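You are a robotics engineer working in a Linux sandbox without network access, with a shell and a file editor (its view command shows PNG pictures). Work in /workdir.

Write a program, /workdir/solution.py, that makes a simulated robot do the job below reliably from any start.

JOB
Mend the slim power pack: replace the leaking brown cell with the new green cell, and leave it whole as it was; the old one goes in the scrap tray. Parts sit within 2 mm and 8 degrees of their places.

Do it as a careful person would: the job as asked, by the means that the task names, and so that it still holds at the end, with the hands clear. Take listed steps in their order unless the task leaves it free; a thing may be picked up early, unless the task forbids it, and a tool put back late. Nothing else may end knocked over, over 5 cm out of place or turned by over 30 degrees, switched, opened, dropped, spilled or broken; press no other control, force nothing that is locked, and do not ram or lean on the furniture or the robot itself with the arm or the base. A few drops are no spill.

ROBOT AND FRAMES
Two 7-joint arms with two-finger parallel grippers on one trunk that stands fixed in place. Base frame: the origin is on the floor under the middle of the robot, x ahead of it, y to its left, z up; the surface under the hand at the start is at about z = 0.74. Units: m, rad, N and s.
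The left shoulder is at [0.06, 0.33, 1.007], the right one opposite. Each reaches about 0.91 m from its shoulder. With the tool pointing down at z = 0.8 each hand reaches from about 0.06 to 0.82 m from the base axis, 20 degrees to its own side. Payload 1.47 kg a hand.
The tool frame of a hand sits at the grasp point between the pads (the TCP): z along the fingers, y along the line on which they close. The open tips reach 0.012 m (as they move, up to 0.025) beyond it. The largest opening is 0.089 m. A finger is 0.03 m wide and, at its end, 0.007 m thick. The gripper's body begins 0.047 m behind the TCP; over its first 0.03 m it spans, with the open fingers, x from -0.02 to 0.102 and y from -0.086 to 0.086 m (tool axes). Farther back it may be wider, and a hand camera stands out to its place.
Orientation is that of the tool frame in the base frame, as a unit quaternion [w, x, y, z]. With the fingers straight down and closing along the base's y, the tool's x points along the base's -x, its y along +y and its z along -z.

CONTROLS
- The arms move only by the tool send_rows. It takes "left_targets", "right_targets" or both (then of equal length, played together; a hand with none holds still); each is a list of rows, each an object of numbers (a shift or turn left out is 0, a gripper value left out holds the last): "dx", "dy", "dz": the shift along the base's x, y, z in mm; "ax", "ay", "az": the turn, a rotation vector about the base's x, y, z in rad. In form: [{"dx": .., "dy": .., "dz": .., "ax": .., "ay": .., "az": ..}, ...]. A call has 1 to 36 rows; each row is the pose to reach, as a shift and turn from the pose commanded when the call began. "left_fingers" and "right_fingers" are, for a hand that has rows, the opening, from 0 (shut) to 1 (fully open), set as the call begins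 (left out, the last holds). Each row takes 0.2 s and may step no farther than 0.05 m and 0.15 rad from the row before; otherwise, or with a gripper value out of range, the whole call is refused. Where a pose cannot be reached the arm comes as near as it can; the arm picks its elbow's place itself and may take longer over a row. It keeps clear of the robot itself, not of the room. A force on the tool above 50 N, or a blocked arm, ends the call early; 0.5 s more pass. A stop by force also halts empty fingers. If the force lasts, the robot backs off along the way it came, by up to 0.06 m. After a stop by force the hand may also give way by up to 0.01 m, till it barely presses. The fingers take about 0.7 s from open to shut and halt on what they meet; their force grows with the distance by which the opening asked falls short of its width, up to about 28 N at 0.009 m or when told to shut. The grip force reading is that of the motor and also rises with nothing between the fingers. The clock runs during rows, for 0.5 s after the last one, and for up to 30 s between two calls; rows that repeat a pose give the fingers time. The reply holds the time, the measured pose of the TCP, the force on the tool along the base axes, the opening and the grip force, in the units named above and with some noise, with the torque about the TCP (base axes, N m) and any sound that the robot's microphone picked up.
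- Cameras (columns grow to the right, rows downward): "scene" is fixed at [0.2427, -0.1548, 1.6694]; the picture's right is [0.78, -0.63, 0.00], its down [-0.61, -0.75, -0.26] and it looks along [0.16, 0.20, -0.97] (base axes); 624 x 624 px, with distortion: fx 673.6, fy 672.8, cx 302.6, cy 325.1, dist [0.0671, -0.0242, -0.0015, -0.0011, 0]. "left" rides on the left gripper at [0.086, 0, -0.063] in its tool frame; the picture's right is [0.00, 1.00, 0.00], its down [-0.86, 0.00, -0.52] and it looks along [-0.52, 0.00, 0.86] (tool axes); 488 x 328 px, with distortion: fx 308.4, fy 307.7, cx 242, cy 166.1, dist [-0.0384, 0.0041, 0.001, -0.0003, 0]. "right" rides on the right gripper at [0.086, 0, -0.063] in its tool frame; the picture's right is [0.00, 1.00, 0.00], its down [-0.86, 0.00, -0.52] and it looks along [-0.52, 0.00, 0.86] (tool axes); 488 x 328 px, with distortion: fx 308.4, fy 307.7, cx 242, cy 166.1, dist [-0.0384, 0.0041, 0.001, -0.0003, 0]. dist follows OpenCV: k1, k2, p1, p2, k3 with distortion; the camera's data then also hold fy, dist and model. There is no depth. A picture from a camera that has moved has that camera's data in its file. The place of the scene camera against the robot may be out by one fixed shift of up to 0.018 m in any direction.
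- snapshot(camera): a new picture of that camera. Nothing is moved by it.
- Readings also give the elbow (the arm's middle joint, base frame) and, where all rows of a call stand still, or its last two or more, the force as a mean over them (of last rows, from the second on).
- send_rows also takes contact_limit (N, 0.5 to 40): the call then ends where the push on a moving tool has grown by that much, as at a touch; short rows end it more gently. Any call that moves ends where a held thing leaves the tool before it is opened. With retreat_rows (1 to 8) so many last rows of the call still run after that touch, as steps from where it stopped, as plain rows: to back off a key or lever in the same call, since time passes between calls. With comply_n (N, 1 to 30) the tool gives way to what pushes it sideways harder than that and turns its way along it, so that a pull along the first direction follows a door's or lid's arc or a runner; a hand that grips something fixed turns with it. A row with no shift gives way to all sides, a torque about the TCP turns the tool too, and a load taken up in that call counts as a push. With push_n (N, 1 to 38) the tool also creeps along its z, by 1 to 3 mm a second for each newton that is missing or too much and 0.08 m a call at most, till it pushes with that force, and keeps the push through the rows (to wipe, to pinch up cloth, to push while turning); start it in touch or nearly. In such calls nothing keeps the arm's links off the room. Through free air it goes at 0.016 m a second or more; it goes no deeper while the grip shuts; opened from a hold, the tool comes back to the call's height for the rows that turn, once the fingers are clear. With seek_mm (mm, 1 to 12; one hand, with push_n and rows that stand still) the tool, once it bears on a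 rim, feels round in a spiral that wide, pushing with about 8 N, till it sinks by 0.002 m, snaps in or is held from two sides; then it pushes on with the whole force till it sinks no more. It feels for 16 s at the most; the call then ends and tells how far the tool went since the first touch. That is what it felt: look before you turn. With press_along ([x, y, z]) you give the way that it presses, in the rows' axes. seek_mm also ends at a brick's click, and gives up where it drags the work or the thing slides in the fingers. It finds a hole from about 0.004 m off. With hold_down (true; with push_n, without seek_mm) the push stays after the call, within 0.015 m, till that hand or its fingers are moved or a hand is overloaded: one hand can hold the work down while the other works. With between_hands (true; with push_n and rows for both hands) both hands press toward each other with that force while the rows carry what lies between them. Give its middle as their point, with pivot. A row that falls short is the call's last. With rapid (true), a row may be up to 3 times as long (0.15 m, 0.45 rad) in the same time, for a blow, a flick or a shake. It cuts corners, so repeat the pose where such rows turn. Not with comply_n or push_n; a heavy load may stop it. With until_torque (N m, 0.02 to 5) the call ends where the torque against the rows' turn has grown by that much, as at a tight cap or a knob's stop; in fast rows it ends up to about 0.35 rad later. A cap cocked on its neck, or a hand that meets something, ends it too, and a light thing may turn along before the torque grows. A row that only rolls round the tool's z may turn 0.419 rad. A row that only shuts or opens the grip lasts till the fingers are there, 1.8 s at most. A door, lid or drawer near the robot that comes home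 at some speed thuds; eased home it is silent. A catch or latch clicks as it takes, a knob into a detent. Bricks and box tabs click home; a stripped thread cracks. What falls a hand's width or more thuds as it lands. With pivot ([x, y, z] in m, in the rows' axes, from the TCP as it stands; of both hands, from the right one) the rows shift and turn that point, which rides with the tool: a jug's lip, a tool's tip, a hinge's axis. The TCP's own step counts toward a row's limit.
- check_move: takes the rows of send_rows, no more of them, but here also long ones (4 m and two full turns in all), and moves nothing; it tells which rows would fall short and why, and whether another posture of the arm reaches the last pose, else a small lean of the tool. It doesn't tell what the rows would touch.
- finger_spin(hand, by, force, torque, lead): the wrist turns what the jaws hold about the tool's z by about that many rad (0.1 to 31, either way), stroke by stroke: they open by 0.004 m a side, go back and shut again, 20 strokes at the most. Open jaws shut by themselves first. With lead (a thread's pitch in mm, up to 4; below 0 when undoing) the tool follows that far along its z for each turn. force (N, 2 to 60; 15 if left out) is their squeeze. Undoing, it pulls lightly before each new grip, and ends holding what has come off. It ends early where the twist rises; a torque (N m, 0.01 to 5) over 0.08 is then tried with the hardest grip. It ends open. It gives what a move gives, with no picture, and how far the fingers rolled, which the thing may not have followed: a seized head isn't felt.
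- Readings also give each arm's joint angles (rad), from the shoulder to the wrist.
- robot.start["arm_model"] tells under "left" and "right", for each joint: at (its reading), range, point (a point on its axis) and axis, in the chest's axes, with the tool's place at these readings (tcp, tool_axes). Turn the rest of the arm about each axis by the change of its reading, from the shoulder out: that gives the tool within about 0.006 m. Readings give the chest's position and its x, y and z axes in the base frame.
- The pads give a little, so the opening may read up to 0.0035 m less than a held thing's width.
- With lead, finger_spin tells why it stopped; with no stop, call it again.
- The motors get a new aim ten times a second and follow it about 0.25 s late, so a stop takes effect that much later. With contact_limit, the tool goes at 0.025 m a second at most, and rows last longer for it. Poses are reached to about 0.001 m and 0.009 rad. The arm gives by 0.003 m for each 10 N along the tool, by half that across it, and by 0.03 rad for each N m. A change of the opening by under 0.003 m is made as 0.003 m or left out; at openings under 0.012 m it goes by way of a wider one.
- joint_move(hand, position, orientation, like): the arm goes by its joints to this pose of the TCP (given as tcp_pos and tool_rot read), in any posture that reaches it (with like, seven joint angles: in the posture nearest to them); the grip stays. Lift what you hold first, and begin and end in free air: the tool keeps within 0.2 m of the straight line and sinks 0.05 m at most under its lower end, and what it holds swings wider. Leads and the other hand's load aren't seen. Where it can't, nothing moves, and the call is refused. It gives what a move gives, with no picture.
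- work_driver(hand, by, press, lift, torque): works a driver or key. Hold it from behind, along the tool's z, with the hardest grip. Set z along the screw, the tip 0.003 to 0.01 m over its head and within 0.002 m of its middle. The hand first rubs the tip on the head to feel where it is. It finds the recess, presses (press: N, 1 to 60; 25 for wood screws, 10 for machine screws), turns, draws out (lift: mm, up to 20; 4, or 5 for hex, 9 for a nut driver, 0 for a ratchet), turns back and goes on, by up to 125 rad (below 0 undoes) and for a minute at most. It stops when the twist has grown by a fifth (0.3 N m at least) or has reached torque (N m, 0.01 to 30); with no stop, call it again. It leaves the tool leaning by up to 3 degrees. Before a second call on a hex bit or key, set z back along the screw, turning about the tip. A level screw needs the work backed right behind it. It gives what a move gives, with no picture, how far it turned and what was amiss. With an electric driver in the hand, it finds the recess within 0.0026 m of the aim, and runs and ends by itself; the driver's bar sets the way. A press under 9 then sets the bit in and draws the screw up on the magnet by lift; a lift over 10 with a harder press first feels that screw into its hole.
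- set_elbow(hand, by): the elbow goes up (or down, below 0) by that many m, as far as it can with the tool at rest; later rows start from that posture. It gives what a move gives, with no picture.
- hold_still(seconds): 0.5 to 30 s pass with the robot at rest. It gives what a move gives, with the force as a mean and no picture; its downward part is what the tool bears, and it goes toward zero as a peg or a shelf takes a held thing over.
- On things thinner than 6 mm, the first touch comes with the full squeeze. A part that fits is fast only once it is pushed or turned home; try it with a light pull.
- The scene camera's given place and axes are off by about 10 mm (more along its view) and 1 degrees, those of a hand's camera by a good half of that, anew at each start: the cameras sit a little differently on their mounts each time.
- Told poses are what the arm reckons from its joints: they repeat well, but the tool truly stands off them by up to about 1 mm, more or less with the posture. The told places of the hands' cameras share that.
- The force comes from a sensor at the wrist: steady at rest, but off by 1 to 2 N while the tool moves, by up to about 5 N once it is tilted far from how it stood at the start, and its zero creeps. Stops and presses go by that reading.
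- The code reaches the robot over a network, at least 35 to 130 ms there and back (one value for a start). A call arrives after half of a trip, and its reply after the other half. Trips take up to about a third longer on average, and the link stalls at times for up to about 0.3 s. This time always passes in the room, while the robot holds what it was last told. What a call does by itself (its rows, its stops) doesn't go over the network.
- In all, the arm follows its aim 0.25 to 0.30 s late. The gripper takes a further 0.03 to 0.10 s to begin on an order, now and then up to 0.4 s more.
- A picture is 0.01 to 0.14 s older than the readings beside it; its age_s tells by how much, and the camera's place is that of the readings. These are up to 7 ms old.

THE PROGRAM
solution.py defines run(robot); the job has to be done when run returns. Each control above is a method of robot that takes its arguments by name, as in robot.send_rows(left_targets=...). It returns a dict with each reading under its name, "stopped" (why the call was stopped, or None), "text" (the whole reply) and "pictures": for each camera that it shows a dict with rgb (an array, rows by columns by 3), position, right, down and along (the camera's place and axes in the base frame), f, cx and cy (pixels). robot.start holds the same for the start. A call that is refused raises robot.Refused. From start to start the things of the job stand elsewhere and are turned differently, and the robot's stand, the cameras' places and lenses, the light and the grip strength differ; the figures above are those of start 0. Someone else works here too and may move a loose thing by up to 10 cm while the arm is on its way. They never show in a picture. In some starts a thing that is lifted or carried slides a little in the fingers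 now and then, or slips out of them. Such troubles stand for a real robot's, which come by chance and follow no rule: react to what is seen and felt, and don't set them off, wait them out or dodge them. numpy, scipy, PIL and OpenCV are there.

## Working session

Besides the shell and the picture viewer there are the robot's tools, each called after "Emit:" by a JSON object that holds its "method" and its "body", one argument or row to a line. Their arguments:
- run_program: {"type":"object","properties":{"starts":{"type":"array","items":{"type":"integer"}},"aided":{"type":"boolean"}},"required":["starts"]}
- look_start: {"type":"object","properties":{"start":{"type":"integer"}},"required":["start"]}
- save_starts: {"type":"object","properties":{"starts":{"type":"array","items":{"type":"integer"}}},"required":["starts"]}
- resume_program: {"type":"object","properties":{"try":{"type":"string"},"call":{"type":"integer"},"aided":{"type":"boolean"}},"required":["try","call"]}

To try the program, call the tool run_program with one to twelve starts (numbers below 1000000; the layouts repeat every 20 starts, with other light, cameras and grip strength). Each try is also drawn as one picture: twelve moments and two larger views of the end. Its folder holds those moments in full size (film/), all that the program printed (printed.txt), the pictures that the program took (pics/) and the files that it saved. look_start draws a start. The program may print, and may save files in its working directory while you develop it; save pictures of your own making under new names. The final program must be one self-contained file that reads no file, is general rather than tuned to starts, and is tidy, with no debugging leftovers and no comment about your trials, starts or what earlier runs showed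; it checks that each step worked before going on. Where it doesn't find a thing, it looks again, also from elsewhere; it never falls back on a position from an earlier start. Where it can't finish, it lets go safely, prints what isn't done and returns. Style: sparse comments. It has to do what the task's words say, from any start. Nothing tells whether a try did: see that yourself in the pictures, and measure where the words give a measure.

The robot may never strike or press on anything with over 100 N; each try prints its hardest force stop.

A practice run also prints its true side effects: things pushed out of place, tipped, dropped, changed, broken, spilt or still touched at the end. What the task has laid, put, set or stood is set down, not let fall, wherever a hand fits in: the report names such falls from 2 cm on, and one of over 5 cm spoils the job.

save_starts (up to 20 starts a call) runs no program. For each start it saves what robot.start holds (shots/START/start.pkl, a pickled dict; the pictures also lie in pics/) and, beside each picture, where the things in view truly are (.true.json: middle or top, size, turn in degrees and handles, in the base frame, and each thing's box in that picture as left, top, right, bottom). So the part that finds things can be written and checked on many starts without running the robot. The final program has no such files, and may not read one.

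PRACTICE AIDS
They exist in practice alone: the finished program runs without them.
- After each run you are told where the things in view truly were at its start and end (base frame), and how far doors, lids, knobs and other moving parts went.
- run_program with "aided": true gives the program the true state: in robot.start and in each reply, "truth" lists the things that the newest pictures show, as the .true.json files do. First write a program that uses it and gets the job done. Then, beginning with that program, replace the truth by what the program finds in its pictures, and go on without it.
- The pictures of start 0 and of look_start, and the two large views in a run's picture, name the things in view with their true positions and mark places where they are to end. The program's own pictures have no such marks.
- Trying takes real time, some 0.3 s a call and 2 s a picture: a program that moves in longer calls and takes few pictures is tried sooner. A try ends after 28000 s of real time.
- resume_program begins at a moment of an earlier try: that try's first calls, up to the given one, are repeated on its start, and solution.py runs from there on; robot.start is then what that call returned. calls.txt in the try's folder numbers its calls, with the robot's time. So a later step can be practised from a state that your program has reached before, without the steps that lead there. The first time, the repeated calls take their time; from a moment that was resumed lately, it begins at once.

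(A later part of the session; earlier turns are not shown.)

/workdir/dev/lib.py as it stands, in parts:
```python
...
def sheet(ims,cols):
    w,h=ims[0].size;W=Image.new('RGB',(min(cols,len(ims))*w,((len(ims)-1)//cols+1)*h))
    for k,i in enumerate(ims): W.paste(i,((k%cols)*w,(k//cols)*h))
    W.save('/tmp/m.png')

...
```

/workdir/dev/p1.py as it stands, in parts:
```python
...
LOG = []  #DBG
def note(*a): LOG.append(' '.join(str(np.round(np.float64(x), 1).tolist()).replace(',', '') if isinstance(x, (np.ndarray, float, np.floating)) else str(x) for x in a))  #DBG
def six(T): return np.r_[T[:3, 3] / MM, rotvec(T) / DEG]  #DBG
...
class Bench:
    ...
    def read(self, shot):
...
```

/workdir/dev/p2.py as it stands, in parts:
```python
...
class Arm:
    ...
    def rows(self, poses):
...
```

Emit:
{"method": "run_program", "body": {
  "starts": [1500,1501,1502,1503,1504,1505,1506,1507,1508,1509,1510,1511]
}}

```text
start 1500: the program ran to its end; ended at 321 s after 241 calls; force stops 0; side effects: none; picture: runs/051_start1500/film.png
truly, at the start (base frame, m): slim power pack middle [0.481, -0.161, 0.753], turned -98.0 degrees; green cell middle [0.392, 0.181, 0.748], turned 97.0 degrees; cell cover middle [0.483, -0.144, 0.757], turned -98.0 degrees; w scrap top [0.368, -0.013, 0.744], turned 3.0 degrees; cell rest middle [0.475, 0.15, 0.75], turned -90.0 degrees; scrap tray middle [0.368, -0.013, 0.755], turned 3.0 degrees; leaflet middle [0.725, 0.043, 0.873], turned -82.0 degrees; black charging insert middle [0.425, 0.405, 0.756], turned -107.0 degrees; nut board middle [0.535, 0.445, 0.747], turned -90.0 degrees; red mains insert middle [0.425, 0.49, 0.756], turned -102.0 degrees
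truly, at the end (base frame, m): slim power pack middle [0.486, -0.166, 0.753], turned -99.0 degrees; cell cover middle [0.489, -0.149, 0.757], turned -98.0 degrees; leaking brown cell middle [0.368, -0.011, 0.752], turned -177.0 degrees; w scrap top [0.368, -0.013, 0.744], turned 3.0 degrees; scrap tray middle [0.368, -0.013, 0.755], turned 3.0 degrees; leaflet middle [0.725, 0.043, 0.873], turned -82.0 degrees; cell rest middle [0.475, 0.15, 0.75], turned -90.0 degrees
The pack is mended and the old cell is in the scrap tray.

start 1501: the program ran to its end; ended at 351 s after 254 calls; force stops 0; side effects: none; picture: runs/051_start1501/film.png
truly, at the start (base frame, m): slim power pack middle [0.523, -0.052, 0.753], turned -70.0 degrees; green cell middle [0.454, 0.053, 0.748], turned 158.0 degrees; cell cover middle [0.517, -0.036, 0.757], turned -70.0 degrees; w scrap top [0.475, -0.24, 0.744], turned -90.0 degrees; cell rest middle [0.475, 0.2, 0.75], turned -90.0 degrees; scrap tray middle [0.475, -0.24, 0.755], turned -90.0 degrees; leaflet middle [0.733, -0.064, 0.873], turned -102.0 degrees; ink refill middle [0.455, -0.55, 0.797], turned -90.0 degrees; black charging insert middle [0.425, 0.455, 0.756], turned -107.0 degrees; brass thumb nut middle [0.535, 0.468, 0.755], turned 90.0 degrees
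truly, at the end (base frame, m): slim power pack middle [0.528, -0.057, 0.753], turned -70.0 degrees; cell cover middle [0.522, -0.041, 0.757], turned -70.0 degrees; leaking brown cell middle [0.473, -0.24, 0.752], turned -90.0 degrees; w scrap top [0.475, -0.24, 0.744], turned -90.0 degrees; leaflet middle [0.733, -0.064, 0.873], turned -102.0 degrees; scrap tray middle [0.475, -0.24, 0.755], turned -90.0 degrees; cell rest middle [0.475, 0.2, 0.75], turned -90.0 degrees; ink refill middle [0.455, -0.55, 0.797], turned -90.0 degrees; refill board middle [0.455, -0.58, 0.757], turned -90.0 degrees
The pack is mended and the old cell is in the scrap tray.

start 1502: the program ran to its end; ended at 351 s after 291 calls; force stops 0; side effects: none; picture: runs/051_start1502/film.png
truly, at the start (base frame, m): slim power pack middle [0.552, -0.049, 0.753], turned -56.0 degrees; green cell middle [0.556, -0.163, 0.748], turned 97.0 degrees; cell cover middle [0.542, -0.034, 0.757], turned -56.0 degrees; w scrap top [0.575, -0.29, 0.744], turned -90.0 degrees; scrap tray middle [0.575, -0.29, 0.755], turned -90.0 degrees; cell rest middle [0.575, 0.15, 0.75], turned -90.0 degrees
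truly, at the end (base frame, m): slim power pack middle [0.555, -0.053, 0.753], turned -57.0 degrees; cell cover middle [0.545, -0.038, 0.757], turned -57.0 degrees; leaking brown cell middle [0.577, -0.29, 0.752], turned -90.0 degrees; w scrap top [0.575, -0.29, 0.744], turned -90.0 degrees; cell rest middle [0.575, 0.15, 0.75], turned -90.0 degrees; leaflet middle [0.788, -0.079, 0.873], turned -99.0 degrees; scrap tray middle [0.575, -0.29, 0.755], turned -90.0 degrees; ink refill middle [0.555, -0.6, 0.797], turned -90.0 degrees; refill board middle [0.555, -0.63, 0.757], turned -90.0 degrees; refill spring middle [0.555, -0.66, 0.754], turned -90.0 degrees
The pack is mended and the old cell is in the scrap tray.

start 1503: the program ran to its end; ended at 314 s after 238 calls; force stops 0; side effects: none; picture: runs/051_start1503/film.png
truly, at the start (base frame, m): slim power pack middle [0.568, 0.02, 0.753], turned -96.0 degrees; green cell middle [0.485, 0.066, 0.748], turned -95.0 degrees; cell cover middle [0.569, 0.038, 0.757], turned -96.0 degrees; w scrap top [0.419, -0.104, 0.744], turned -38.0 degrees; cell rest middle [0.475, 0.2, 0.75], turned -90.0 degrees; scrap tray middle [0.419, -0.104, 0.755], turned -38.0 degrees; black charging insert middle [0.425, 0.455, 0.756], turned -107.0 degrees; brass thumb nut middle [0.535, 0.468, 0.755], turned 90.0 degrees; leaflet middle [0.757, 0.015, 0.873], turned -84.0 degrees; nut board middle [0.535, 0.495, 0.747], turned -90.0 degrees; brass thumb nut middle [0.535, 0.522, 0.755], turned 90.0 degrees
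truly, at the end (base frame, m): slim power pack middle [0.575, 0.017, 0.753], turned -96.0 degrees; cell cover middle [0.577, 0.034, 0.757], turned -96.0 degrees; leaking brown cell middle [0.418, -0.106, 0.752], turned -38.0 degrees; w scrap top [0.419, -0.104, 0.744], turned -38.0 degrees; leaflet middle [0.757, 0.015, 0.873], turned -84.0 degrees; cell rest middle [0.475, 0.2, 0.75], turned -90.0 degrees; scrap tray middle [0.419, -0.104, 0.755], turned -38.0 degrees
The pack is mended and the old cell is in the scrap tray.

start 1504: the program ran to its end; ended at 330 s after 239 calls; force stops 0; side effects: none; picture: runs/051_start1504/film.png
truly, at the start (base frame, m): slim power pack middle [0.538, 0.036, 0.753], turned -112.0 degrees; green cell middle [0.441, 0.011, 0.748], turned 174.0 degrees; cell cover middle [0.545, 0.052, 0.757], turned -112.0 degrees; w scrap top [0.525, -0.19, 0.744], turned -90.0 degrees; scrap tray middle [0.525, -0.19, 0.755], turned -90.0 degrees; cell rest middle [0.525, 0.25, 0.75], turned -90.0 degrees; leaflet middle [0.753, 0.149, 0.873], turned -84.0 degrees; black charging insert middle [0.475, 0.505, 0.756], turned -107.0 degrees
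truly, at the end (base frame, m): slim power pack middle [0.543, 0.032, 0.753], turned -112.0 degrees; cell cover middle [0.549, 0.048, 0.757], turned -111.0 degrees; leaking brown cell middle [0.528, -0.19, 0.752], turned -91.0 degrees; w scrap top [0.525, -0.19, 0.744], turned -90.0 degrees; leaflet middle [0.753, 0.149, 0.873], turned -84.0 degrees; cell rest middle [0.525, 0.25, 0.75], turned -90.0 degrees; scrap tray middle [0.525, -0.19, 0.755], turned -90.0 degrees
The pack is mended and the old cell is in the scrap tray.

start 1505: the program ran to its end; ended at 319 s after 236 calls; force stops 0; side effects: none; picture: runs/051_start1505/film.png
truly, at the start (base frame, m): slim power pack middle [0.594, -0.083, 0.753], turned -62.0 degrees; green cell middle [0.478, 0.274, 0.748], turned 180.0 degrees; cell cover middle [0.586, -0.068, 0.757], turned -62.0 degrees; w scrap top [0.461, 0.065, 0.744], turned -25.0 degrees; scrap tray middle [0.461, 0.065, 0.755], turned -25.0 degrees; cell rest middle [0.525, 0.2, 0.75], turned -90.0 degrees; leaflet middle [0.804, -0.048, 0.873], turned -84.0 degrees; ink refill middle [0.505, -0.55, 0.797], turned -90.0 degrees
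truly, at the end (base frame, m): slim power pack middle [0.6, -0.086, 0.753], turned -63.0 degrees; cell cover middle [0.592, -0.071, 0.757], turned -63.0 degrees; leaking brown cell middle [0.462, 0.068, 0.752], turned -27.0 degrees; w scrap top [0.461, 0.065, 0.744], turned -25.0 degrees; leaflet middle [0.804, -0.048, 0.873], turned -84.0 degrees; scrap tray middle [0.461, 0.065, 0.755], turned -25.0 degrees; cell rest middle [0.525, 0.2, 0.75], turned -90.0 degrees
The pack is mended and the old cell is in the scrap tray.

start 1506: the program ran to its end; ended at 332 s after 238 calls; force stops 0; side effects: none; picture: runs/051_start1506/film.png
truly, at the start (base frame, m): slim power pack middle [0.382, -0.013, 0.753], turned -128.0 degrees; green cell middle [0.357, 0.236, 0.748], turned 161.0 degrees; cell cover middle [0.393, 0.001, 0.757], turned -128.0 degrees; w scrap top [0.425, -0.19, 0.744], turned -90.0 degrees; scrap tray middle [0.425, -0.19, 0.755], turned -90.0 degrees; cell rest middle [0.425, 0.25, 0.75], turned -90.0 degrees; leaflet middle [0.683, 0.015, 0.873], turned -103.0 degrees; black charging insert middle [0.375, 0.505, 0.756], turned -107.0 degrees; brass thumb nut middle [0.485, 0.518, 0.755], turned 90.0 degrees
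truly, at the end (base frame, m): slim power pack middle [0.383, -0.018, 0.753], turned -128.0 degrees; cell cover middle [0.394, -0.004, 0.757], turned -128.0 degrees; leaking brown cell middle [0.422, -0.19, 0.752], turned -90.0 degrees; w scrap top [0.425, -0.19, 0.744], turned -90.0 degrees; scrap tray middle [0.425, -0.19, 0.755], turned -90.0 degrees; leaflet middle [0.683, 0.015, 0.873], turned -103.0 degrees; cell rest middle [0.425, 0.25, 0.75], turned -90.0 degrees
The pack is mended and the old cell is in the scrap tray.

start 1507: the program ran to its end; ended at 306 s after 242 calls; force stops 0; side effects: none; picture: runs/051_start1507/film.png
truly, at the start (base frame, m): slim power pack middle [0.51, 0.17, 0.753], turned -97.0 degrees; green cell middle [0.482, 0.308, 0.748], turned -102.0 degrees; cell cover middle [0.512, 0.187, 0.757], turned -97.0 degrees; w scrap top [0.361, 0.011, 0.744], turned -63.0 degrees; cell rest middle [0.425, 0.3, 0.75], turned -90.0 degrees; brass thumb nut middle [0.485, 0.568, 0.755], turned 90.0 degrees; scrap tray middle [0.361, 0.011, 0.755], turned -63.0 degrees; nut board middle [0.485, 0.595, 0.747], turned -90.0 degrees; brass thumb nut middle [0.485, 0.622, 0.755], turned 90.0 degrees; leaflet middle [0.689, -0.008, 0.873], turned -86.0 degrees
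truly, at the end (base frame, m): slim power pack middle [0.515, 0.168, 0.753], turned -98.0 degrees; cell cover middle [0.517, 0.185, 0.757], turned -98.0 degrees; leaking brown cell middle [0.359, 0.01, 0.752], turned -65.0 degrees; w scrap top [0.361, 0.011, 0.744], turned -63.0 degrees; cell rest middle [0.425, 0.3, 0.75], turned -90.0 degrees; leaflet middle [0.689, -0.008, 0.873], turned -86.0 degrees; scrap tray middle [0.361, 0.011, 0.755], turned -63.0 degrees; ink refill middle [0.405, -0.45, 0.797], turned -90.0 degrees; refill board middle [0.405, -0.48, 0.757], turned -90.0 degrees; brass thumb nut middle [0.485, 0.568, 0.755], turned 90.0 degrees; black charging insert middle [0.375, 0.555, 0.756], turned -107.0 degrees; nut board middle [0.485, 0.595, 0.747], turned -90.0 degrees
The pack is mended and the old cell is in the scrap tray.

start 1508: the program ran to its end; ended at 364 s after 273 calls; force stops 0; side effects: none; picture: runs/051_start1508/film.png
truly, at the start (base frame, m): slim power pack middle [0.328, 0.067, 0.753], turned -69.0 degrees; green cell middle [0.392, 0.204, 0.754], turned -88.0 degrees; cell cover middle [0.322, 0.083, 0.757], turned -69.0 degrees; w scrap top [0.425, -0.19, 0.744], turned -90.0 degrees; cell rest middle [0.379, 0.266, 0.75], turned -71.0 degrees; scrap tray middle [0.425, -0.19, 0.755], turned -90.0 degrees; leaflet middle [0.627, 0.137, 0.873], turned -78.0 degrees; black charging insert middle [0.375, 0.505, 0.756], turned -107.0 degrees; brass thumb nut middle [0.485, 0.518, 0.755], turned 90.0 degrees; nut board middle [0.485, 0.545, 0.747], turned -90.0 degrees
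truly, at the end (base frame, m): slim power pack middle [0.328, 0.066, 0.753], turned -69.0 degrees; cell cover middle [0.322, 0.083, 0.757], turned -69.0 degrees; leaking brown cell middle [0.422, -0.19, 0.752], turned -90.0 degrees; w scrap top [0.425, -0.19, 0.744], turned -90.0 degrees; scrap tray middle [0.425, -0.19, 0.755], turned -90.0 degrees; cell rest middle [0.379, 0.266, 0.75], turned -71.0 degrees; leaflet middle [0.627, 0.137, 0.873], turned -78.0 degrees
The pack is mended and the old cell is in the scrap tray.

start 1509: the program ran to its end; ended at 312 s after 238 calls; force stops 0; side effects: none; picture: runs/051_start1509/film.png
truly, at the start (base frame, m): slim power pack middle [0.443, -0.051, 0.753], turned -65.0 degrees; green cell middle [0.621, 0.073, 0.748], turned -53.0 degrees; cell cover middle [0.435, -0.036, 0.757], turned -65.0 degrees; w scrap top [0.525, -0.19, 0.744], turned -90.0 degrees; cell rest middle [0.525, 0.25, 0.75], turned -90.0 degrees; scrap tray middle [0.525, -0.19, 0.755], turned -90.0 degrees; ink refill middle [0.505, -0.5, 0.797], turned -90.0 degrees; leaflet middle [0.808, -0.05, 0.873], turned -85.0 degrees; refill board middle [0.505, -0.53, 0.757], turned -90.0 degrees
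truly, at the end (base frame, m): slim power pack middle [0.448, -0.056, 0.753], turned -67.0 degrees; cell cover middle [0.441, -0.041, 0.757], turned -67.0 degrees; leaking brown cell middle [0.523, -0.19, 0.752], turned -89.0 degrees; w scrap top [0.525, -0.19, 0.744], turned -90.0 degrees; scrap tray middle [0.525, -0.19, 0.755], turned -90.0 degrees; cell rest middle [0.525, 0.25, 0.75], turned -90.0 degrees; ink refill middle [0.505, -0.5, 0.797], turned -90.0 degrees; leaflet middle [0.808, -0.05, 0.873], turned -85.0 degrees; refill board middle [0.505, -0.53, 0.757], turned -90.0 degrees
The pack is mended and the old cell is in the scrap tray.

start 1510: the program ran to its end; ended at 392 s after 301 calls; force stops 0; side effects: none; picture: runs/051_start1510/film.png
truly, at the start (base frame, m): slim power pack middle [0.534, -0.025, 0.753], turned -137.0 degrees; green cell middle [0.399, 0.036, 0.748], turned -50.0 degrees; cell cover middle [0.546, -0.013, 0.757], turned -137.0 degrees; w scrap top [0.376, 0.135, 0.744], turned -92.0 degrees; ink refill middle [0.455, -0.45, 0.797], turned -90.0 degrees; scrap tray middle [0.376, 0.135, 0.755], turned -92.0 degrees; cell rest middle [0.475, 0.3, 0.75], turned -90.0 degrees; refill board middle [0.455, -0.48, 0.757], turned -90.0 degrees; leaflet middle [0.736, 0.069, 0.873], turned -89.0 degrees
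truly, at the end (base frame, m): slim power pack middle [0.537, -0.028, 0.753], turned -122.0 degrees; cell cover middle [0.546, -0.014, 0.757], turned -122.0 degrees; leaking brown cell middle [0.374, 0.136, 0.752], turned -93.0 degrees; w scrap top [0.376, 0.135, 0.744], turned -92.0 degrees; leaflet middle [0.736, 0.069, 0.873], turned -89.0 degrees; scrap tray middle [0.376, 0.135, 0.755], turned -92.0 degrees; ink refill middle [0.455, -0.45, 0.797], turned -90.0 degrees; cell rest middle [0.475, 0.3, 0.75], turned -90.0 degrees; refill board middle [0.455, -0.48, 0.757], turned -90.0 degrees
The pack is mended and the old cell is in the scrap tray.

start 1511: the program ran to its end; ended at 303 s after 237 calls; force stops 0; side effects: none; picture: runs/051_start1511/film.png
truly, at the start (base frame, m): slim power pack middle [0.393, -0.096, 0.753], turned -82.0 degrees; green cell middle [0.332, 0.031, 0.748], turned -84.0 degrees; cell cover middle [0.391, -0.079, 0.757], turned -82.0 degrees; w scrap top [0.529, 0.182, 0.744], turned -74.0 degrees; scrap tray middle [0.529, 0.182, 0.755], turned -74.0 degrees; leaflet middle [0.703, 0.145, 0.873], turned -91.0 degrees; cell rest middle [0.425, 0.3, 0.75], turned -90.0 degrees; ink refill middle [0.405, -0.45, 0.797], turned -90.0 degrees; refill board middle [0.405, -0.48, 0.757], turned -90.0 degrees; refill spring middle [0.405, -0.51, 0.754], turned -90.0 degrees
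truly, at the end (base frame, m): slim power pack middle [0.396, -0.101, 0.753], turned -83.0 degrees; cell cover middle [0.394, -0.084, 0.757], turned -83.0 degrees; leaking brown cell middle [0.528, 0.182, 0.752], turned -75.0 degrees; w scrap top [0.529, 0.182, 0.744], turned -74.0 degrees; ink refill middle [0.405, -0.45, 0.797], turned -90.0 degrees; scrap tray middle [0.529, 0.182, 0.755], turned -74.0 degrees; refill board middle [0.405, -0.48, 0.757], turned -90.0 degrees; ballpoint barrel middle [0.425, -0.65, 0.793], turned -90.0 degrees; leaflet middle [0.703, 0.145, 0.873], turned -91.0 degrees; cell rest middle [0.425, 0.3, 0.75], turned -90.0 degrees
The pack is mended and the old cell is in the scrap tray.
```

```bash
cd /workdir; cat dev/inside.py; python3 dev/inside.py 051; python3 -c "
from PIL import Image;print(Image.open('/tmp/m.png').size)"
```

```text
# inside.py run : for each start, the last picture with the new cell uncovered, the last with the clamp uncovered, and the last of all
exec(open('/workdir/dev/lib.py').read())
ims=[]
for r in sorted(glob.glob(f'runs/{sys.argv[1]}*')):
    F=sorted(glob.glob(r+'/pics/*_left.png'));rows=[]
    for f in F[::-1]:
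        j=json.load(open(f[:-3]+'json'));rgb=np.array(Image.open(f).convert('RGB'))
        s=Shot(dict(j,rgb=rgb),np.eye(4),OPEN,LENS);s.eye=shift(*j['position'])@axes([j['right'],j['down'],j['along']]);s.clear=s.frame
        p=find_pack(s,TABLE,lambda P:(P[:,0]<0.7))
        if p is None: continue
        v=s.colours(apply(p,mesh(np.arange(-34,35,.5),np.arange(64,-66,-.5),22).transpose(0,1,2)[...,[1,0,2]]*[1,-1,1]*MM))
        body=v[110:220];g=(body[...,1]>1.25*body[...,0]).mean();mid=s.colours(apply(p,mesh(np.arange(-24,-9),[-15,-12,12,15],23)*MM));o=(mid[...,0]>1.45*mid[...,1]).mean()
        dark=(s.colours(apply(p,mesh(np.arange(-55,20),np.arange(-20,20),23)*MM)).max(2)<.35).mean()
        rows.append((v,g,o,dark,f))
        if g>0.3 and o<0.1 and any(x[2]>.9 for x in rows): break
    pick=[rows[-1],next(x for x in rows if x[2]>.9 and x[1]>.1),rows[0]]
    for v,g,o,d,f in pick:
        im=Image.fromarray((255*(v/2.2).clip(0,1)**.65).astype('uint8')).resize((110,208));ImageDraw.Draw(im).text((2,196),r.split('start')[1]+' #'+f[-12:-9],fill=(255,255,0));ims.append(im)
sheet(ims,12)
(976, 328)Traceback (most recent call last):
  File "/workdir/dev/inside.py", line 16, in <module>
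    pick=[rows[-1],next(x for x in rows if x[2]>.9 and x[1]>.1),rows[0]]
                   ~~~~^^^^^^^^^^^^^^^^^^^^^^^^^^^^^^^^^^^^^^^^
StopIteration
```

View /tmp/m.png

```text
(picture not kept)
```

```bash
cd /workdir; python3 - <<'E'
s=open('dev/inside.py').read()
s=s.replace("    pick=[rows[-1],next(x for x in rows if x[2]>.9 and x[1]>.1),rows[0]]","    if not any(x[2]>.9 and x[1]>.1 for x in rows): print(r,[(x[4][-12:-9],round(x[1],2),round(x[2],2)) for x in rows[:14]])\n    pick=[rows[-1],next((x for x in rows if x[2]>.9 and x[1]>.1),max(rows[:12],key=lambda x:x[2])),rows[0]]")
open('dev/inside.py','w').write(s)
E
rm /tmp/m.png; python3 dev/inside.py 051 | sed 's/np.float64//g'
```

```text
runs/051_start1504 [('271', (0.0), (0.0)), ('261', (0.0), (0.0)), ('259', (0.0), (0.0)), ('247', (0.01), (0.0)), ('245', (0.01), (0.0)), ('226', (0.18), (0.87)), ('224', (0.19), (0.87)), ('185', (0.36), (0.0)), ('066', (0.01), (0.0)), ('029', (0.01), (0.0)), ('026', (0.0), (0.0)), ('022', (0.0), (0.0)), ('015', (0.0), (0.0)), ('011', (0.0), (0.0))]
```

View /tmp/m.png

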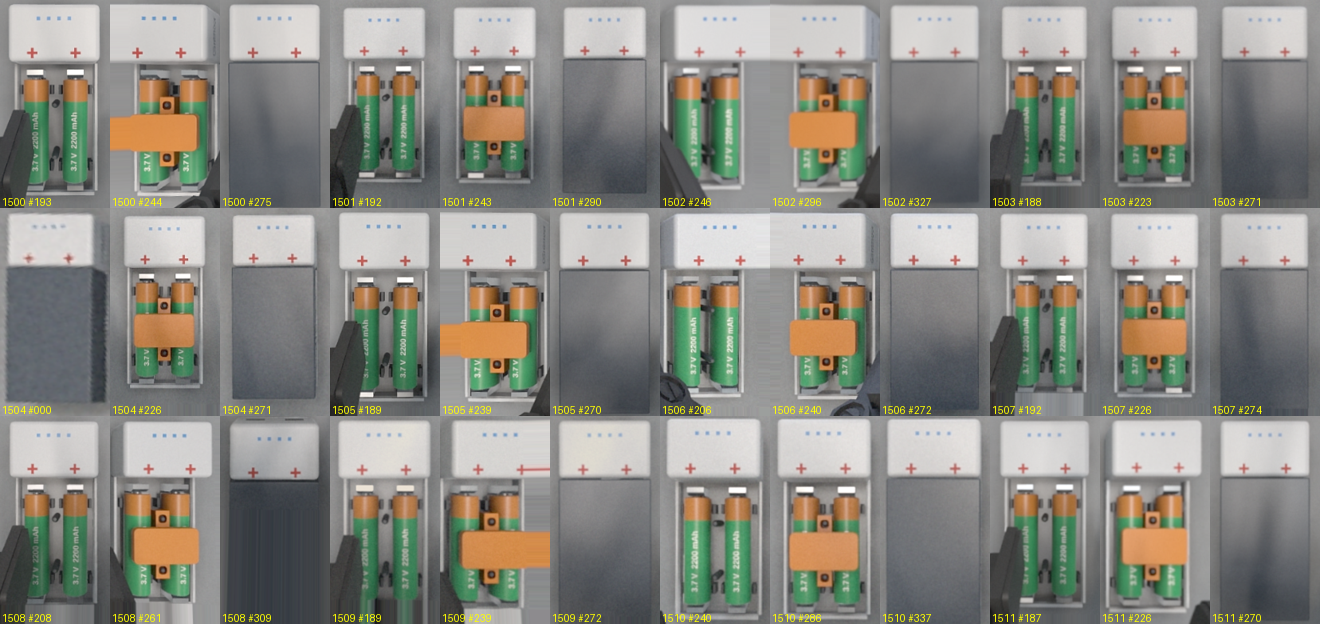

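Emit:
{"method": "run_program", "body": {
  "starts": [1512,1513,1514,1515,1516,1517,1518,1519,72606,38219,90414,55837]
}}

```text
start 1512: the program ran to its end; ended at 353 s after 262 calls; force stops 0; side effects: none; picture: runs/052_start1512/film.png
truly, at the start (base frame, m): slim power pack middle [0.349, 0.157, 0.753], turned -34.0 degrees; green cell middle [0.44, 0.025, 0.748], turned -109.0 degrees; cell cover middle [0.335, 0.166, 0.757], turned -34.0 degrees; w scrap top [0.452, -0.086, 0.744], turned 151.0 degrees; scrap tray middle [0.452, -0.086, 0.755], turned 151.0 degrees; black charging insert middle [0.425, 0.405, 0.756], turned -107.0 degrees; cell rest middle [0.475, 0.15, 0.75], turned -90.0 degrees; brass thumb nut middle [0.535, 0.418, 0.755], turned 90.0 degrees; red mains insert middle [0.425, 0.49, 0.756], turned -102.0 degrees; nut board middle [0.535, 0.445, 0.747], turned -90.0 degrees; brass thumb nut middle [0.535, 0.472, 0.755], turned 90.0 degrees; leaflet middle [0.727, -0.028, 0.873], turned -100.0 degrees
truly, at the end (base frame, m): slim power pack middle [0.348, 0.157, 0.753], turned -34.0 degrees; cell cover middle [0.334, 0.166, 0.757], turned -34.0 degrees; leaking brown cell middle [0.452, -0.084, 0.752], turned -30.0 degrees; w scrap top [0.452, -0.086, 0.744], turned 151.0 degrees; cell rest middle [0.475, 0.15, 0.75], turned -90.0 degrees; scrap tray middle [0.452, -0.086, 0.755], turned 151.0 degrees; black charging insert middle [0.425, 0.405, 0.756], turned -107.0 degrees; ink refill middle [0.455, -0.6, 0.797], turned -90.0 degrees; brass thumb nut middle [0.535, 0.418, 0.755], turned 90.0 degrees; refill board middle [0.455, -0.63, 0.757], turned -90.0 degrees; leaflet middle [0.727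, -0.028, 0.873], turned -100.0 degrees; refill spring middle [0.455, -0.66, 0.754], turned -90.0 degrees; nut board middle [0.535, 0.445, 0.747], turned -90.0 degrees; red mains insert middle [0.425, 0.49, 0.756], turned -102.0 degrees; brass thumb nut middle [0.535, 0.472, 0.755], turned 90.0 degrees
The pack is mended and the old cell is in the scrap tray.

start 1513: the program ran to its end; ended at 318 s after 234 calls; force stops 0; side effects: none; picture: runs/052_start1513/film.png
truly, at the start (base frame, m): slim power pack middle [0.467, -0.014, 0.753], turned -134.0 degrees; green cell middle [0.523, 0.261, 0.748], turned 150.0 degrees; cell cover middle [0.48, -0.001, 0.757], turned -134.0 degrees; w scrap top [0.439, -0.157, 0.744], turned -168.0 degrees; scrap tray middle [0.439, -0.157, 0.755], turned -168.0 degrees; leaflet middle [0.7, -0.062, 0.873], turned -93.0 degrees; cell rest middle [0.464, 0.118, 0.75], turned -78.0 degrees; ink refill middle [0.405, -0.6, 0.797], turned -90.0 degrees; black charging insert middle [0.375, 0.405, 0.756], turned -107.0 degrees; brass thumb nut middle [0.485, 0.418, 0.755], turned 90.0 degrees
truly, at the end (base frame, m): slim power pack middle [0.469, -0.02, 0.753], turned -134.0 degrees; cell cover middle [0.481, -0.007, 0.757], turned -134.0 degrees; leaking brown cell middle [0.438, -0.154, 0.752], turned -168.0 degrees; w scrap top [0.439, -0.157, 0.744], turned -168.0 degrees; cell rest middle [0.464, 0.118, 0.75], turned -78.0 degrees; scrap tray middle [0.439, -0.157, 0.755], turned -168.0 degrees; leaflet middle [0.7, -0.062, 0.873], turned -93.0 degrees; brass thumb nut middle [0.485, 0.418, 0.755], turned 90.0 degrees; black charging insert middle [0.375, 0.405, 0.756], turned -107.0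 degrees
The pack is mended and the old cell is in the scrap tray.

start 1514: the program ran to its end; ended at 331 s after 245 calls; force stops 0; side effects: none; picture: runs/052_start1514/film.png
truly, at the start (base frame, m): slim power pack middle [0.427, -0.109, 0.753], turned -100.0 degrees; green cell middle [0.359, 0.095, 0.748], turned 123.0 degrees; cell cover middle [0.43, -0.092, 0.757], turned -100.0 degrees; w scrap top [0.425, -0.29, 0.744], turned -90.0 degrees; scrap tray middle [0.425, -0.29, 0.755], turned -90.0 degrees; cell rest middle [0.425, 0.15, 0.75], turned -90.0 degrees; leaflet middle [0.627, -0.012, 0.873], turned -89.0 degrees; ink refill middle [0.405, -0.6, 0.797], turned -90.0 degrees; refill board middle [0.405, -0.63, 0.757], turned -90.0 degrees
truly, at the end (base frame, m): slim power pack middle [0.43, -0.112, 0.753], turned -100.0 degrees; cell cover middle [0.433, -0.095, 0.757], turned -100.0 degrees; leaking brown cell middle [0.422, -0.29, 0.752], turned -89.0 degrees; w scrap top [0.425, -0.29, 0.744], turned -90.0 degrees; leaflet middle [0.627, -0.012, 0.873], turned -89.0 degrees; scrap tray middle [0.425, -0.29, 0.755], turned -90.0 degrees; cell rest middle [0.425, 0.15, 0.75], turned -90.0 degrees
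The pack is mended and the old cell is in the scrap tray.

start 1515: the program ran to its end; ended at 333 s after 238 calls; force stops 0; side effects: none; picture: runs/052_start1515/film.png
truly, at the start (base frame, m): slim power pack middle [0.549, 0.057, 0.753], turned -140.0 degrees; green cell middle [0.493, 0.342, 0.748], turned -23.0 degrees; cell cover middle [0.562, 0.069, 0.757], turned -140.0 degrees; w scrap top [0.525, -0.19, 0.744], turned -90.0 degrees; cell rest middle [0.525, 0.25, 0.75], turned -90.0 degrees; scrap tray middle [0.525, -0.19, 0.755], turned -90.0 degrees; leaflet middle [0.749, 0.053, 0.873], turned -87.0 degrees; black charging insert middle [0.475, 0.505, 0.756], turned -107.0 degrees
truly, at the end (base frame, m): slim power pack middle [0.552, 0.053, 0.753], turned -140.0 degrees; cell cover middle [0.565, 0.064, 0.757], turned -140.0 degrees; leaking brown cell middle [0.522, -0.19, 0.752], turned -91.0 degrees; w scrap top [0.525, -0.19, 0.744], turned -90.0 degrees; leaflet middle [0.749, 0.053, 0.873], turned -87.0 degrees; cell rest middle [0.525, 0.25, 0.75], turned -90.0 degrees; scrap tray middle [0.525, -0.19, 0.755], turned -90.0 degrees
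The pack is mended and the old cell is in the scrap tray.

start 1516: the program ran to its end; ended at 300 s after 233 calls; force stops 0; side effects: none; picture: runs/052_start1516/film.png
truly, at the start (base frame, m): slim power pack middle [0.468, -0.108, 0.753], turned -117.0 degrees; green cell middle [0.459, 0.058, 0.748], turned -53.0 degrees; cell cover middle [0.476, -0.092, 0.757], turned -117.0 degrees; w scrap top [0.425, -0.29, 0.744], turned -90.0 degrees; scrap tray middle [0.425, -0.29, 0.755], turned -90.0 degrees; cell rest middle [0.425, 0.15, 0.75], turned -90.0 degrees; leaflet middle [0.653, -0.083, 0.873], turned -96.0 degrees; refill board middle [0.405, -0.63, 0.757], turned -90.0 degrees; brass thumb nut middle [0.485, 0.418, 0.755], turned 90.0 degrees; nut board middle [0.485, 0.445, 0.747], turned -90.0 degrees
truly, at the end (base frame, m): slim power pack middle [0.473, -0.114, 0.753], turned -118.0 degrees; cell cover middle [0.481, -0.099, 0.757], turned -118.0 degrees; leaking brown cell middle [0.428, -0.289, 0.752], turned -91.0 degrees; w scrap top [0.425, -0.29, 0.744], turned -90.0 degrees; leaflet middle [0.653, -0.083, 0.873], turned -96.0 degrees; scrap tray middle [0.425, -0.29, 0.755], turned -90.0 degrees; cell rest middle [0.425, 0.15, 0.75], turned -90.0 degrees
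The pack is mended and the old cell is in the scrap tray.

start 1517: the program ran to its end; ended at 310 s after 235 calls; force stops 0; side effects: none; picture: runs/052_start1517/film.png
truly, at the start (base frame, m): slim power pack middle [0.405, -0.042, 0.753], turned -44.0 degrees; green cell middle [0.559, 0.232, 0.748], turned -80.0 degrees; cell cover middle [0.392, -0.03, 0.757], turned -44.0 degrees; w scrap top [0.475, -0.24, 0.744], turned -90.0 degrees; cell rest middle [0.475, 0.2, 0.75], turned -90.0 degrees; leaflet middle [0.64, -0.076, 0.873], turned -91.0 degrees; scrap tray middle [0.475, -0.24, 0.755], turned -90.0 degrees
truly, at the end (base frame, m): slim power pack middle [0.409, -0.045, 0.753], turned -45.0 degrees; cell cover middle [0.397, -0.033, 0.757], turned -45.0 degrees; leaking brown cell middle [0.473, -0.24, 0.752], turned -89.0 degrees; w scrap top [0.475, -0.24, 0.744], turned -90.0 degrees; leaflet middle [0.64, -0.076, 0.873], turned -91.0 degrees; scrap tray middle [0.475, -0.24, 0.755], turned -90.0 degrees; cell rest middle [0.475, 0.2, 0.75], turned -90.0 degrees
The pack is mended and the old cell is in the scrap tray.

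start 1518: the program ran to its end; ended at 352 s after 267 calls; force stops 0; side effects: none; picture: runs/052_start1518/film.png
truly, at the start (base frame, m): slim power pack middle [0.404, 0.108, 0.753], turned -68.0 degrees; green cell middle [0.246, 0.162, 0.748], turned -61.0 degrees; cell cover middle [0.398, 0.124, 0.757], turned -68.0 degrees; w scrap top [0.476, -0.036, 0.744], turned 88.0 degrees; scrap tray middle [0.476, -0.036, 0.755], turned 88.0 degrees; black charging insert middle [0.375, 0.505, 0.756], turned -107.0 degrees; brass thumb nut middle [0.485, 0.518, 0.755], turned 90.0 degrees; leaflet middle [0.714, -0.053, 0.873], turned -90.0 degrees; nut board middle [0.485, 0.545, 0.747], turned -90.0 degrees; brass thumb nut middle [0.485, 0.572, 0.755], turned 90.0 degrees; cell rest middle [0.292, 0.161, 0.75], turned -85.0 degrees; red mains insert middle [0.375, 0.59, 0.756], turned -102.0 degrees
truly, at the end (base frame, m): slim power pack middle [0.407, 0.107, 0.753], turned -69.0 degrees; cell cover middle [0.401, 0.123, 0.757], turned -69.0 degrees; leaking brown cell middle [0.473, -0.036, 0.752], turned -91.0 degrees; w scrap top [0.476, -0.036, 0.744], turned 88.0 degrees; cell rest middle [0.293, 0.161, 0.75], turned -85.0 degrees; scrap tray middle [0.476, -0.036, 0.755], turned 88.0 degrees; leaflet middle [0.714, -0.053, 0.873], turned -90.0 degrees; black charging insert middle [0.375, 0.505, 0.756], turned -107.0 degrees; brass thumb nut middle [0.485, 0.518, 0.755], turned 90.0 degrees
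The pack is mended and the old cell is in the scrap tray.

start 1519: the program ran to its end; ended at 356 s after 275 calls; force stops 0; side effects: none; picture: runs/052_start1519/film.png
truly, at the start (base frame, m): slim power pack middle [0.631, 0.079, 0.753], turned -66.0 degrees; green cell middle [0.399, 0.281, 0.748], turned 176.0 degrees; cell cover middle [0.624, 0.094, 0.757], turned -66.0 degrees; w scrap top [0.611, -0.082, 0.744], turned -160.0 degrees; cell rest middle [0.409, 0.2, 0.75], turned -123.0 degrees; scrap tray middle [0.611, -0.082, 0.755], turned -160.0 degrees; black charging insert middle [0.475, 0.455, 0.756], turned -107.0 degrees; brass thumb nut middle [0.585, 0.468, 0.755], turned 90.0 degrees; leaflet middle [0.82, -0.081, 0.873], turned -92.0 degrees; nut board middle [0.585, 0.495, 0.747], turned -90.0 degrees; red mains insert middle [0.475, 0.54, 0.756], turned -102.0 degrees; brass thumb nut middle [0.585, 0.522, 0.755], turned 90.0 degrees
truly, at the end (base frame, m): slim power pack middle [0.631, 0.078, 0.753], turned -66.0 degrees; cell cover middle [0.624, 0.094, 0.757], turned -66.0 degrees; leaking brown cell middle [0.609, -0.08, 0.752], turned -131.0 degrees; w scrap top [0.611, -0.082, 0.744], turned -160.0 degrees; scrap tray middle [0.611, -0.082, 0.755], turned -160.0 degrees; leaflet middle [0.82, -0.081, 0.873], turned -92.0 degrees; cell rest middle [0.409, 0.2, 0.75], turned -123.0 degrees; ink refill middle [0.505, -0.55, 0.797], turned -90.0 degrees; refill board middle [0.505, -0.58, 0.757], turned -90.0 degrees
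The pack is mended and the old cell is in the scrap tray.

start 72606: the program ran to its end; ended at 319 s after 236 calls; force stops 0; side effects: none; picture: runs/052_start72606/film.png
truly, at the start (base frame, m): slim power pack middle [0.382, -0.013, 0.753], turned -128.0 degrees; green cell middle [0.357, 0.236, 0.748], turned 161.0 degrees; cell cover middle [0.393, 0.001, 0.757], turned -128.0 degrees; w scrap top [0.425, -0.19, 0.744], turned -90.0 degrees; cell rest middle [0.425, 0.25, 0.75], turned -90.0 degrees; leaflet middle [0.683, 0.015, 0.873], turned -103.0 degrees; scrap tray middle [0.425, -0.19, 0.755], turned -90.0 degrees; brass thumb nut middle [0.485, 0.518, 0.755], turned 90.0 degrees; black charging insert middle [0.375, 0.505, 0.756], turned -107.0 degrees; nut board middle [0.485, 0.545, 0.747], turned -90.0 degrees; brass thumb nut middle [0.485, 0.572, 0.755], turned 90.0 degrees
truly, at the end (base frame, m): slim power pack middle [0.385, -0.017, 0.753], turned -129.0 degrees; cell cover middle [0.396, -0.004, 0.757], turned -128.0 degrees; leaking brown cell middle [0.424, -0.19, 0.752], turned -90.0 degrees; w scrap top [0.425, -0.19, 0.744], turned -90.0 degrees; scrap tray middle [0.425, -0.19, 0.755], turned -90.0 degrees; leaflet middle [0.683, 0.015, 0.873], turned -103.0 degrees; cell rest middle [0.425, 0.25, 0.75], turned -90.0 degrees
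The pack is mended and the old cell is in the scrap tray.

start 38219: the program ran to its end; ended at 339 s after 268 calls; force stops 0; side effects: none; picture: runs/052_start38219/film.png
truly, at the start (base frame, m): slim power pack middle [0.631, 0.079, 0.753], turned -66.0 degrees; green cell middle [0.399, 0.281, 0.748], turned 176.0 degrees; cell cover middle [0.624, 0.095, 0.757], turned -66.0 degrees; w scrap top [0.611, -0.082, 0.744], turned -160.0 degrees; scrap tray middle [0.611, -0.082, 0.755], turned -160.0 degrees; leaflet middle [0.82, -0.08, 0.873], turned -92.0 degrees; cell rest middle [0.409, 0.2, 0.75], turned -123.0 degrees; black charging insert middle [0.475, 0.455, 0.756], turned -107.0 degrees; brass thumb nut middle [0.585, 0.468, 0.755], turned 90.0 degrees; red mains insert middle [0.475, 0.54, 0.756], turned -102.0 degrees; nut board middle [0.585, 0.495, 0.747], turned -90.0 degrees; brass thumb nut middle [0.585, 0.522, 0.755], turned 90.0 degrees
truly, at the end (base frame, m): slim power pack middle [0.631, 0.079, 0.753], turned -66.0 degrees; cell cover middle [0.623, 0.095, 0.757], turned -66.0 degrees; leaking brown cell middle [0.607, -0.078, 0.752], turned -129.0 degrees; w scrap top [0.611, -0.082, 0.744], turned -160.0 degrees; scrap tray middle [0.611, -0.082, 0.755], turned -160.0 degrees; leaflet middle [0.82, -0.08, 0.873], turned -92.0 degrees; cell rest middle [0.409, 0.2, 0.75], turned -123.0 degrees
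The pack is mended and the old cell is in the scrap tray.

start 90414: the program ran to its end; ended at 314 s after 243 calls; force stops 0; side effects: none; picture: runs/052_start90414/film.png
truly, at the start (base frame, m): slim power pack middle [0.427, -0.109, 0.753], turned -100.0 degrees; green cell middle [0.359, 0.095, 0.748], turned 123.0 degrees; cell cover middle [0.43, -0.092, 0.757], turned -100.0 degrees; w scrap top [0.425, -0.29, 0.744], turned -90.0 degrees; scrap tray middle [0.425, -0.29, 0.755], turned -90.0 degrees; cell rest middle [0.425, 0.15, 0.75], turned -90.0 degrees; leaflet middle [0.627, -0.012, 0.873], turned -89.0 degrees; ink refill middle [0.405, -0.6, 0.797], turned -90.0 degrees
truly, at the end (base frame, m): slim power pack middle [0.43, -0.114, 0.753], turned -100.0 degrees; cell cover middle [0.433, -0.097, 0.757], turned -100.0 degrees; leaking brown cell middle [0.423, -0.29, 0.752], turned -90.0 degrees; w scrap top [0.425, -0.29, 0.744], turned -90.0 degrees; leaflet middle [0.627, -0.012, 0.873], turned -89.0 degrees; scrap tray middle [0.425, -0.29, 0.755], turned -90.0 degrees; cell rest middle [0.425, 0.15, 0.75], turned -90.0 degrees; ink refill middle [0.405, -0.6, 0.797], turned -90.0 degrees; refill board middle [0.405, -0.63, 0.757], turned -90.0 degrees; refill spring middle [0.405, -0.66, 0.754], turned -90.0 degrees
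The pack is mended and the old cell is in the scrap tray.

start 55837: the program ran to its end; ended at 307 s after 238 calls; force stops 0; side effects: none; picture: runs/052_start55837/film.png
truly, at the start (base frame, m): slim power pack middle [0.405, -0.042, 0.753], turned -44.0 degrees; green cell middle [0.559, 0.232, 0.748], turned -80.0 degrees; cell cover middle [0.392, -0.03, 0.757], turned -44.0 degrees; w scrap top [0.475, -0.24, 0.744], turned -90.0 degrees; cell rest middle [0.475, 0.2, 0.75], turned -90.0 degrees; scrap tray middle [0.475, -0.24, 0.755], turned -90.0 degrees; leaflet middle [0.64, -0.076, 0.873], turned -91.0 degrees; black charging insert middle [0.425, 0.455, 0.756], turned -107.0 degrees; brass thumb nut middle [0.535, 0.468, 0.755], turned 90.0 degrees
truly, at the end (base frame, m): slim power pack middle [0.407, -0.044, 0.753], turned -44.0 degrees; cell cover middle [0.395, -0.032, 0.757], turned -44.0 degrees; leaking brown cell middle [0.472, -0.24, 0.752], turned -91.0 degrees; w scrap top [0.475, -0.24, 0.744], turned -90.0 degrees; leaflet middle [0.64, -0.076, 0.873], turned -91.0 degrees; scrap tray middle [0.475, -0.24, 0.755], turned -90.0 degrees; cell rest middle [0.475, 0.2, 0.75], turned -90.0 degrees
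The pack is mended and the old cell is in the scrap tray.
```

```bash
cd /workdir; cmp solution.py dev/final_v3.py && echo same; rm /tmp/m.png; python3 dev/inside.py 052 | sed 's/np.float64//g' | cut -c1-200; for r in runs/05[12]_*; do echo -n "${r#*start}:$(ls $r/pics/*_left.png | wc -l)/$(grep -c joint_move $r/calls.txt) "; done
```

```text
same
runs/052_start55837 [('257', (0.0), (0.0)), ('022', (0.0), (0.0)), ('018', (0.0), (0.0)), ('015', (0.0), (0.0)), ('000', (0.0), (0.0))]
1500:48/0 1501:50/0 1502:56/0 1503:48/0 1504:48/0 1505:48/0 1506:48/0 1507:48/0 1508:54/0 1509:49/0 1510:58/9 1511:48/0 1512:52/0 1513:48/0 1514:50/0 1515:48/0 1516:48/0 1517:48/0 1518:52/0 1519:55/0 38219:52/0 55837:48/0 72606:48/0 90414:48/0 
```

View /tmp/m.png

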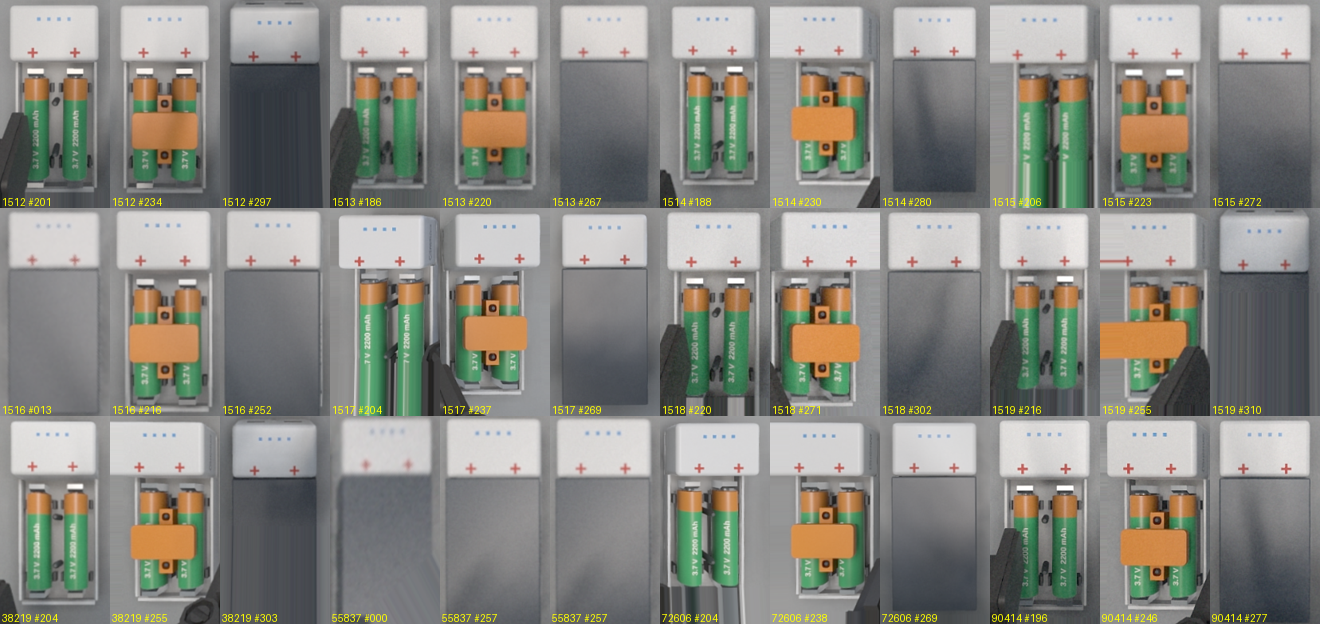

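```bash
cd /workdir; cat > /tmp/s.py <<'E'
exec(open('/workdir/dev/lib.py').read())
ims=[]
for run,a,b in (('052_start55837',-21,-7),('051_start1510',-32,-4)):
  names=sorted(f[-12:-9] for f in glob.glob(f'runs/{run}/pics/*_left.png'))
  for n in names[a:b]:
    im=Image.open(f'runs/{run}/pics/{n}_left.png').convert('RGB').resize((220,148));ImageDraw.Draw(im).text((2,2),run[9:]+' '+n,fill=(255,255,0));ims.append(im)
sheet(ims,7)
E
python3 /tmp/s.py
```

```text
(no output)
```

View /tmp/m.png

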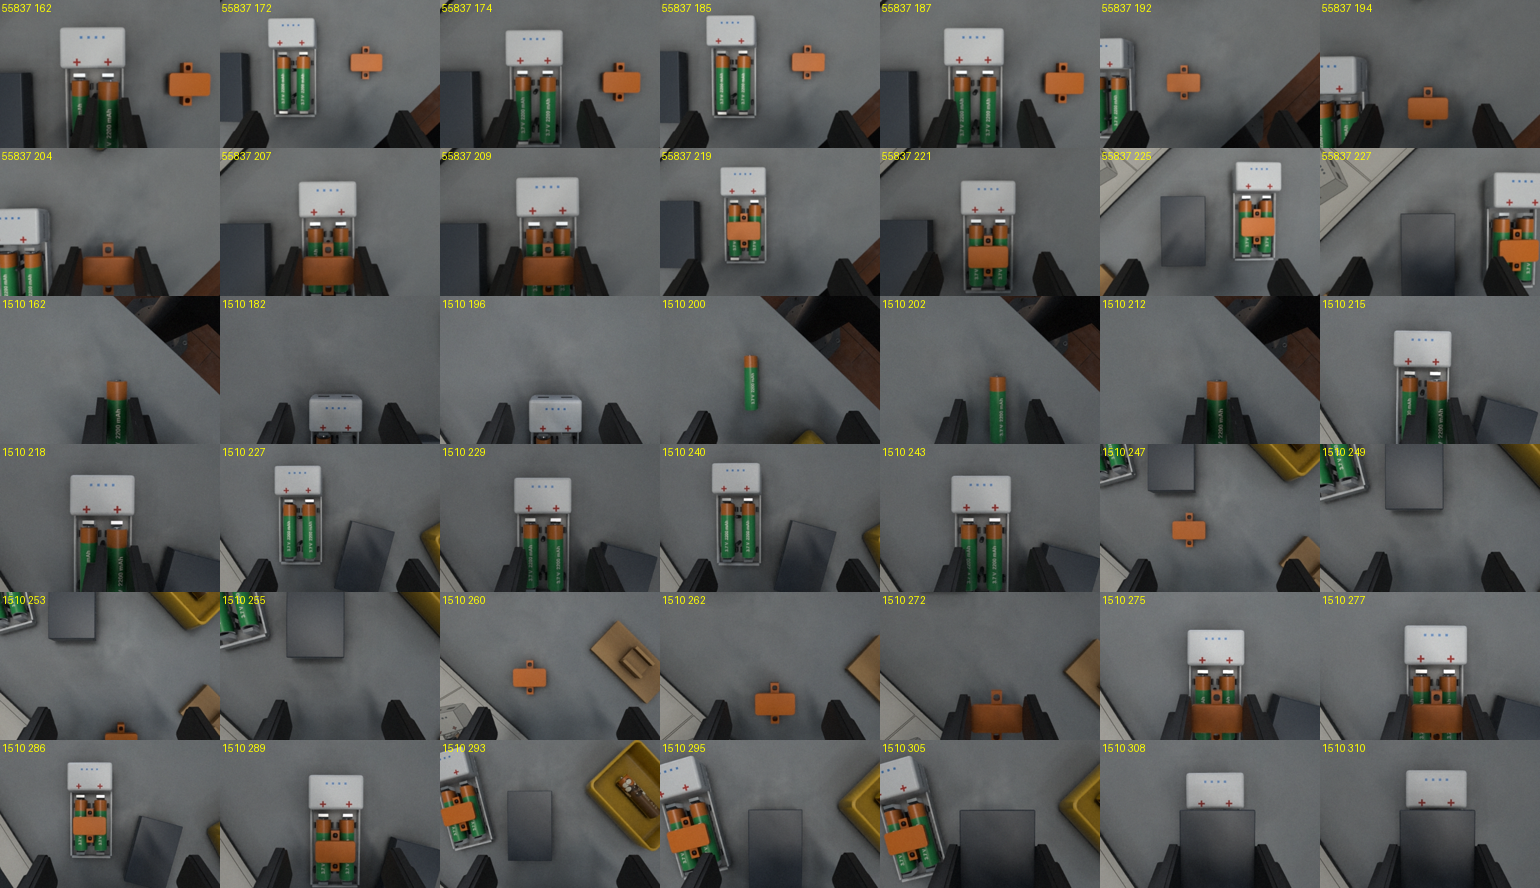

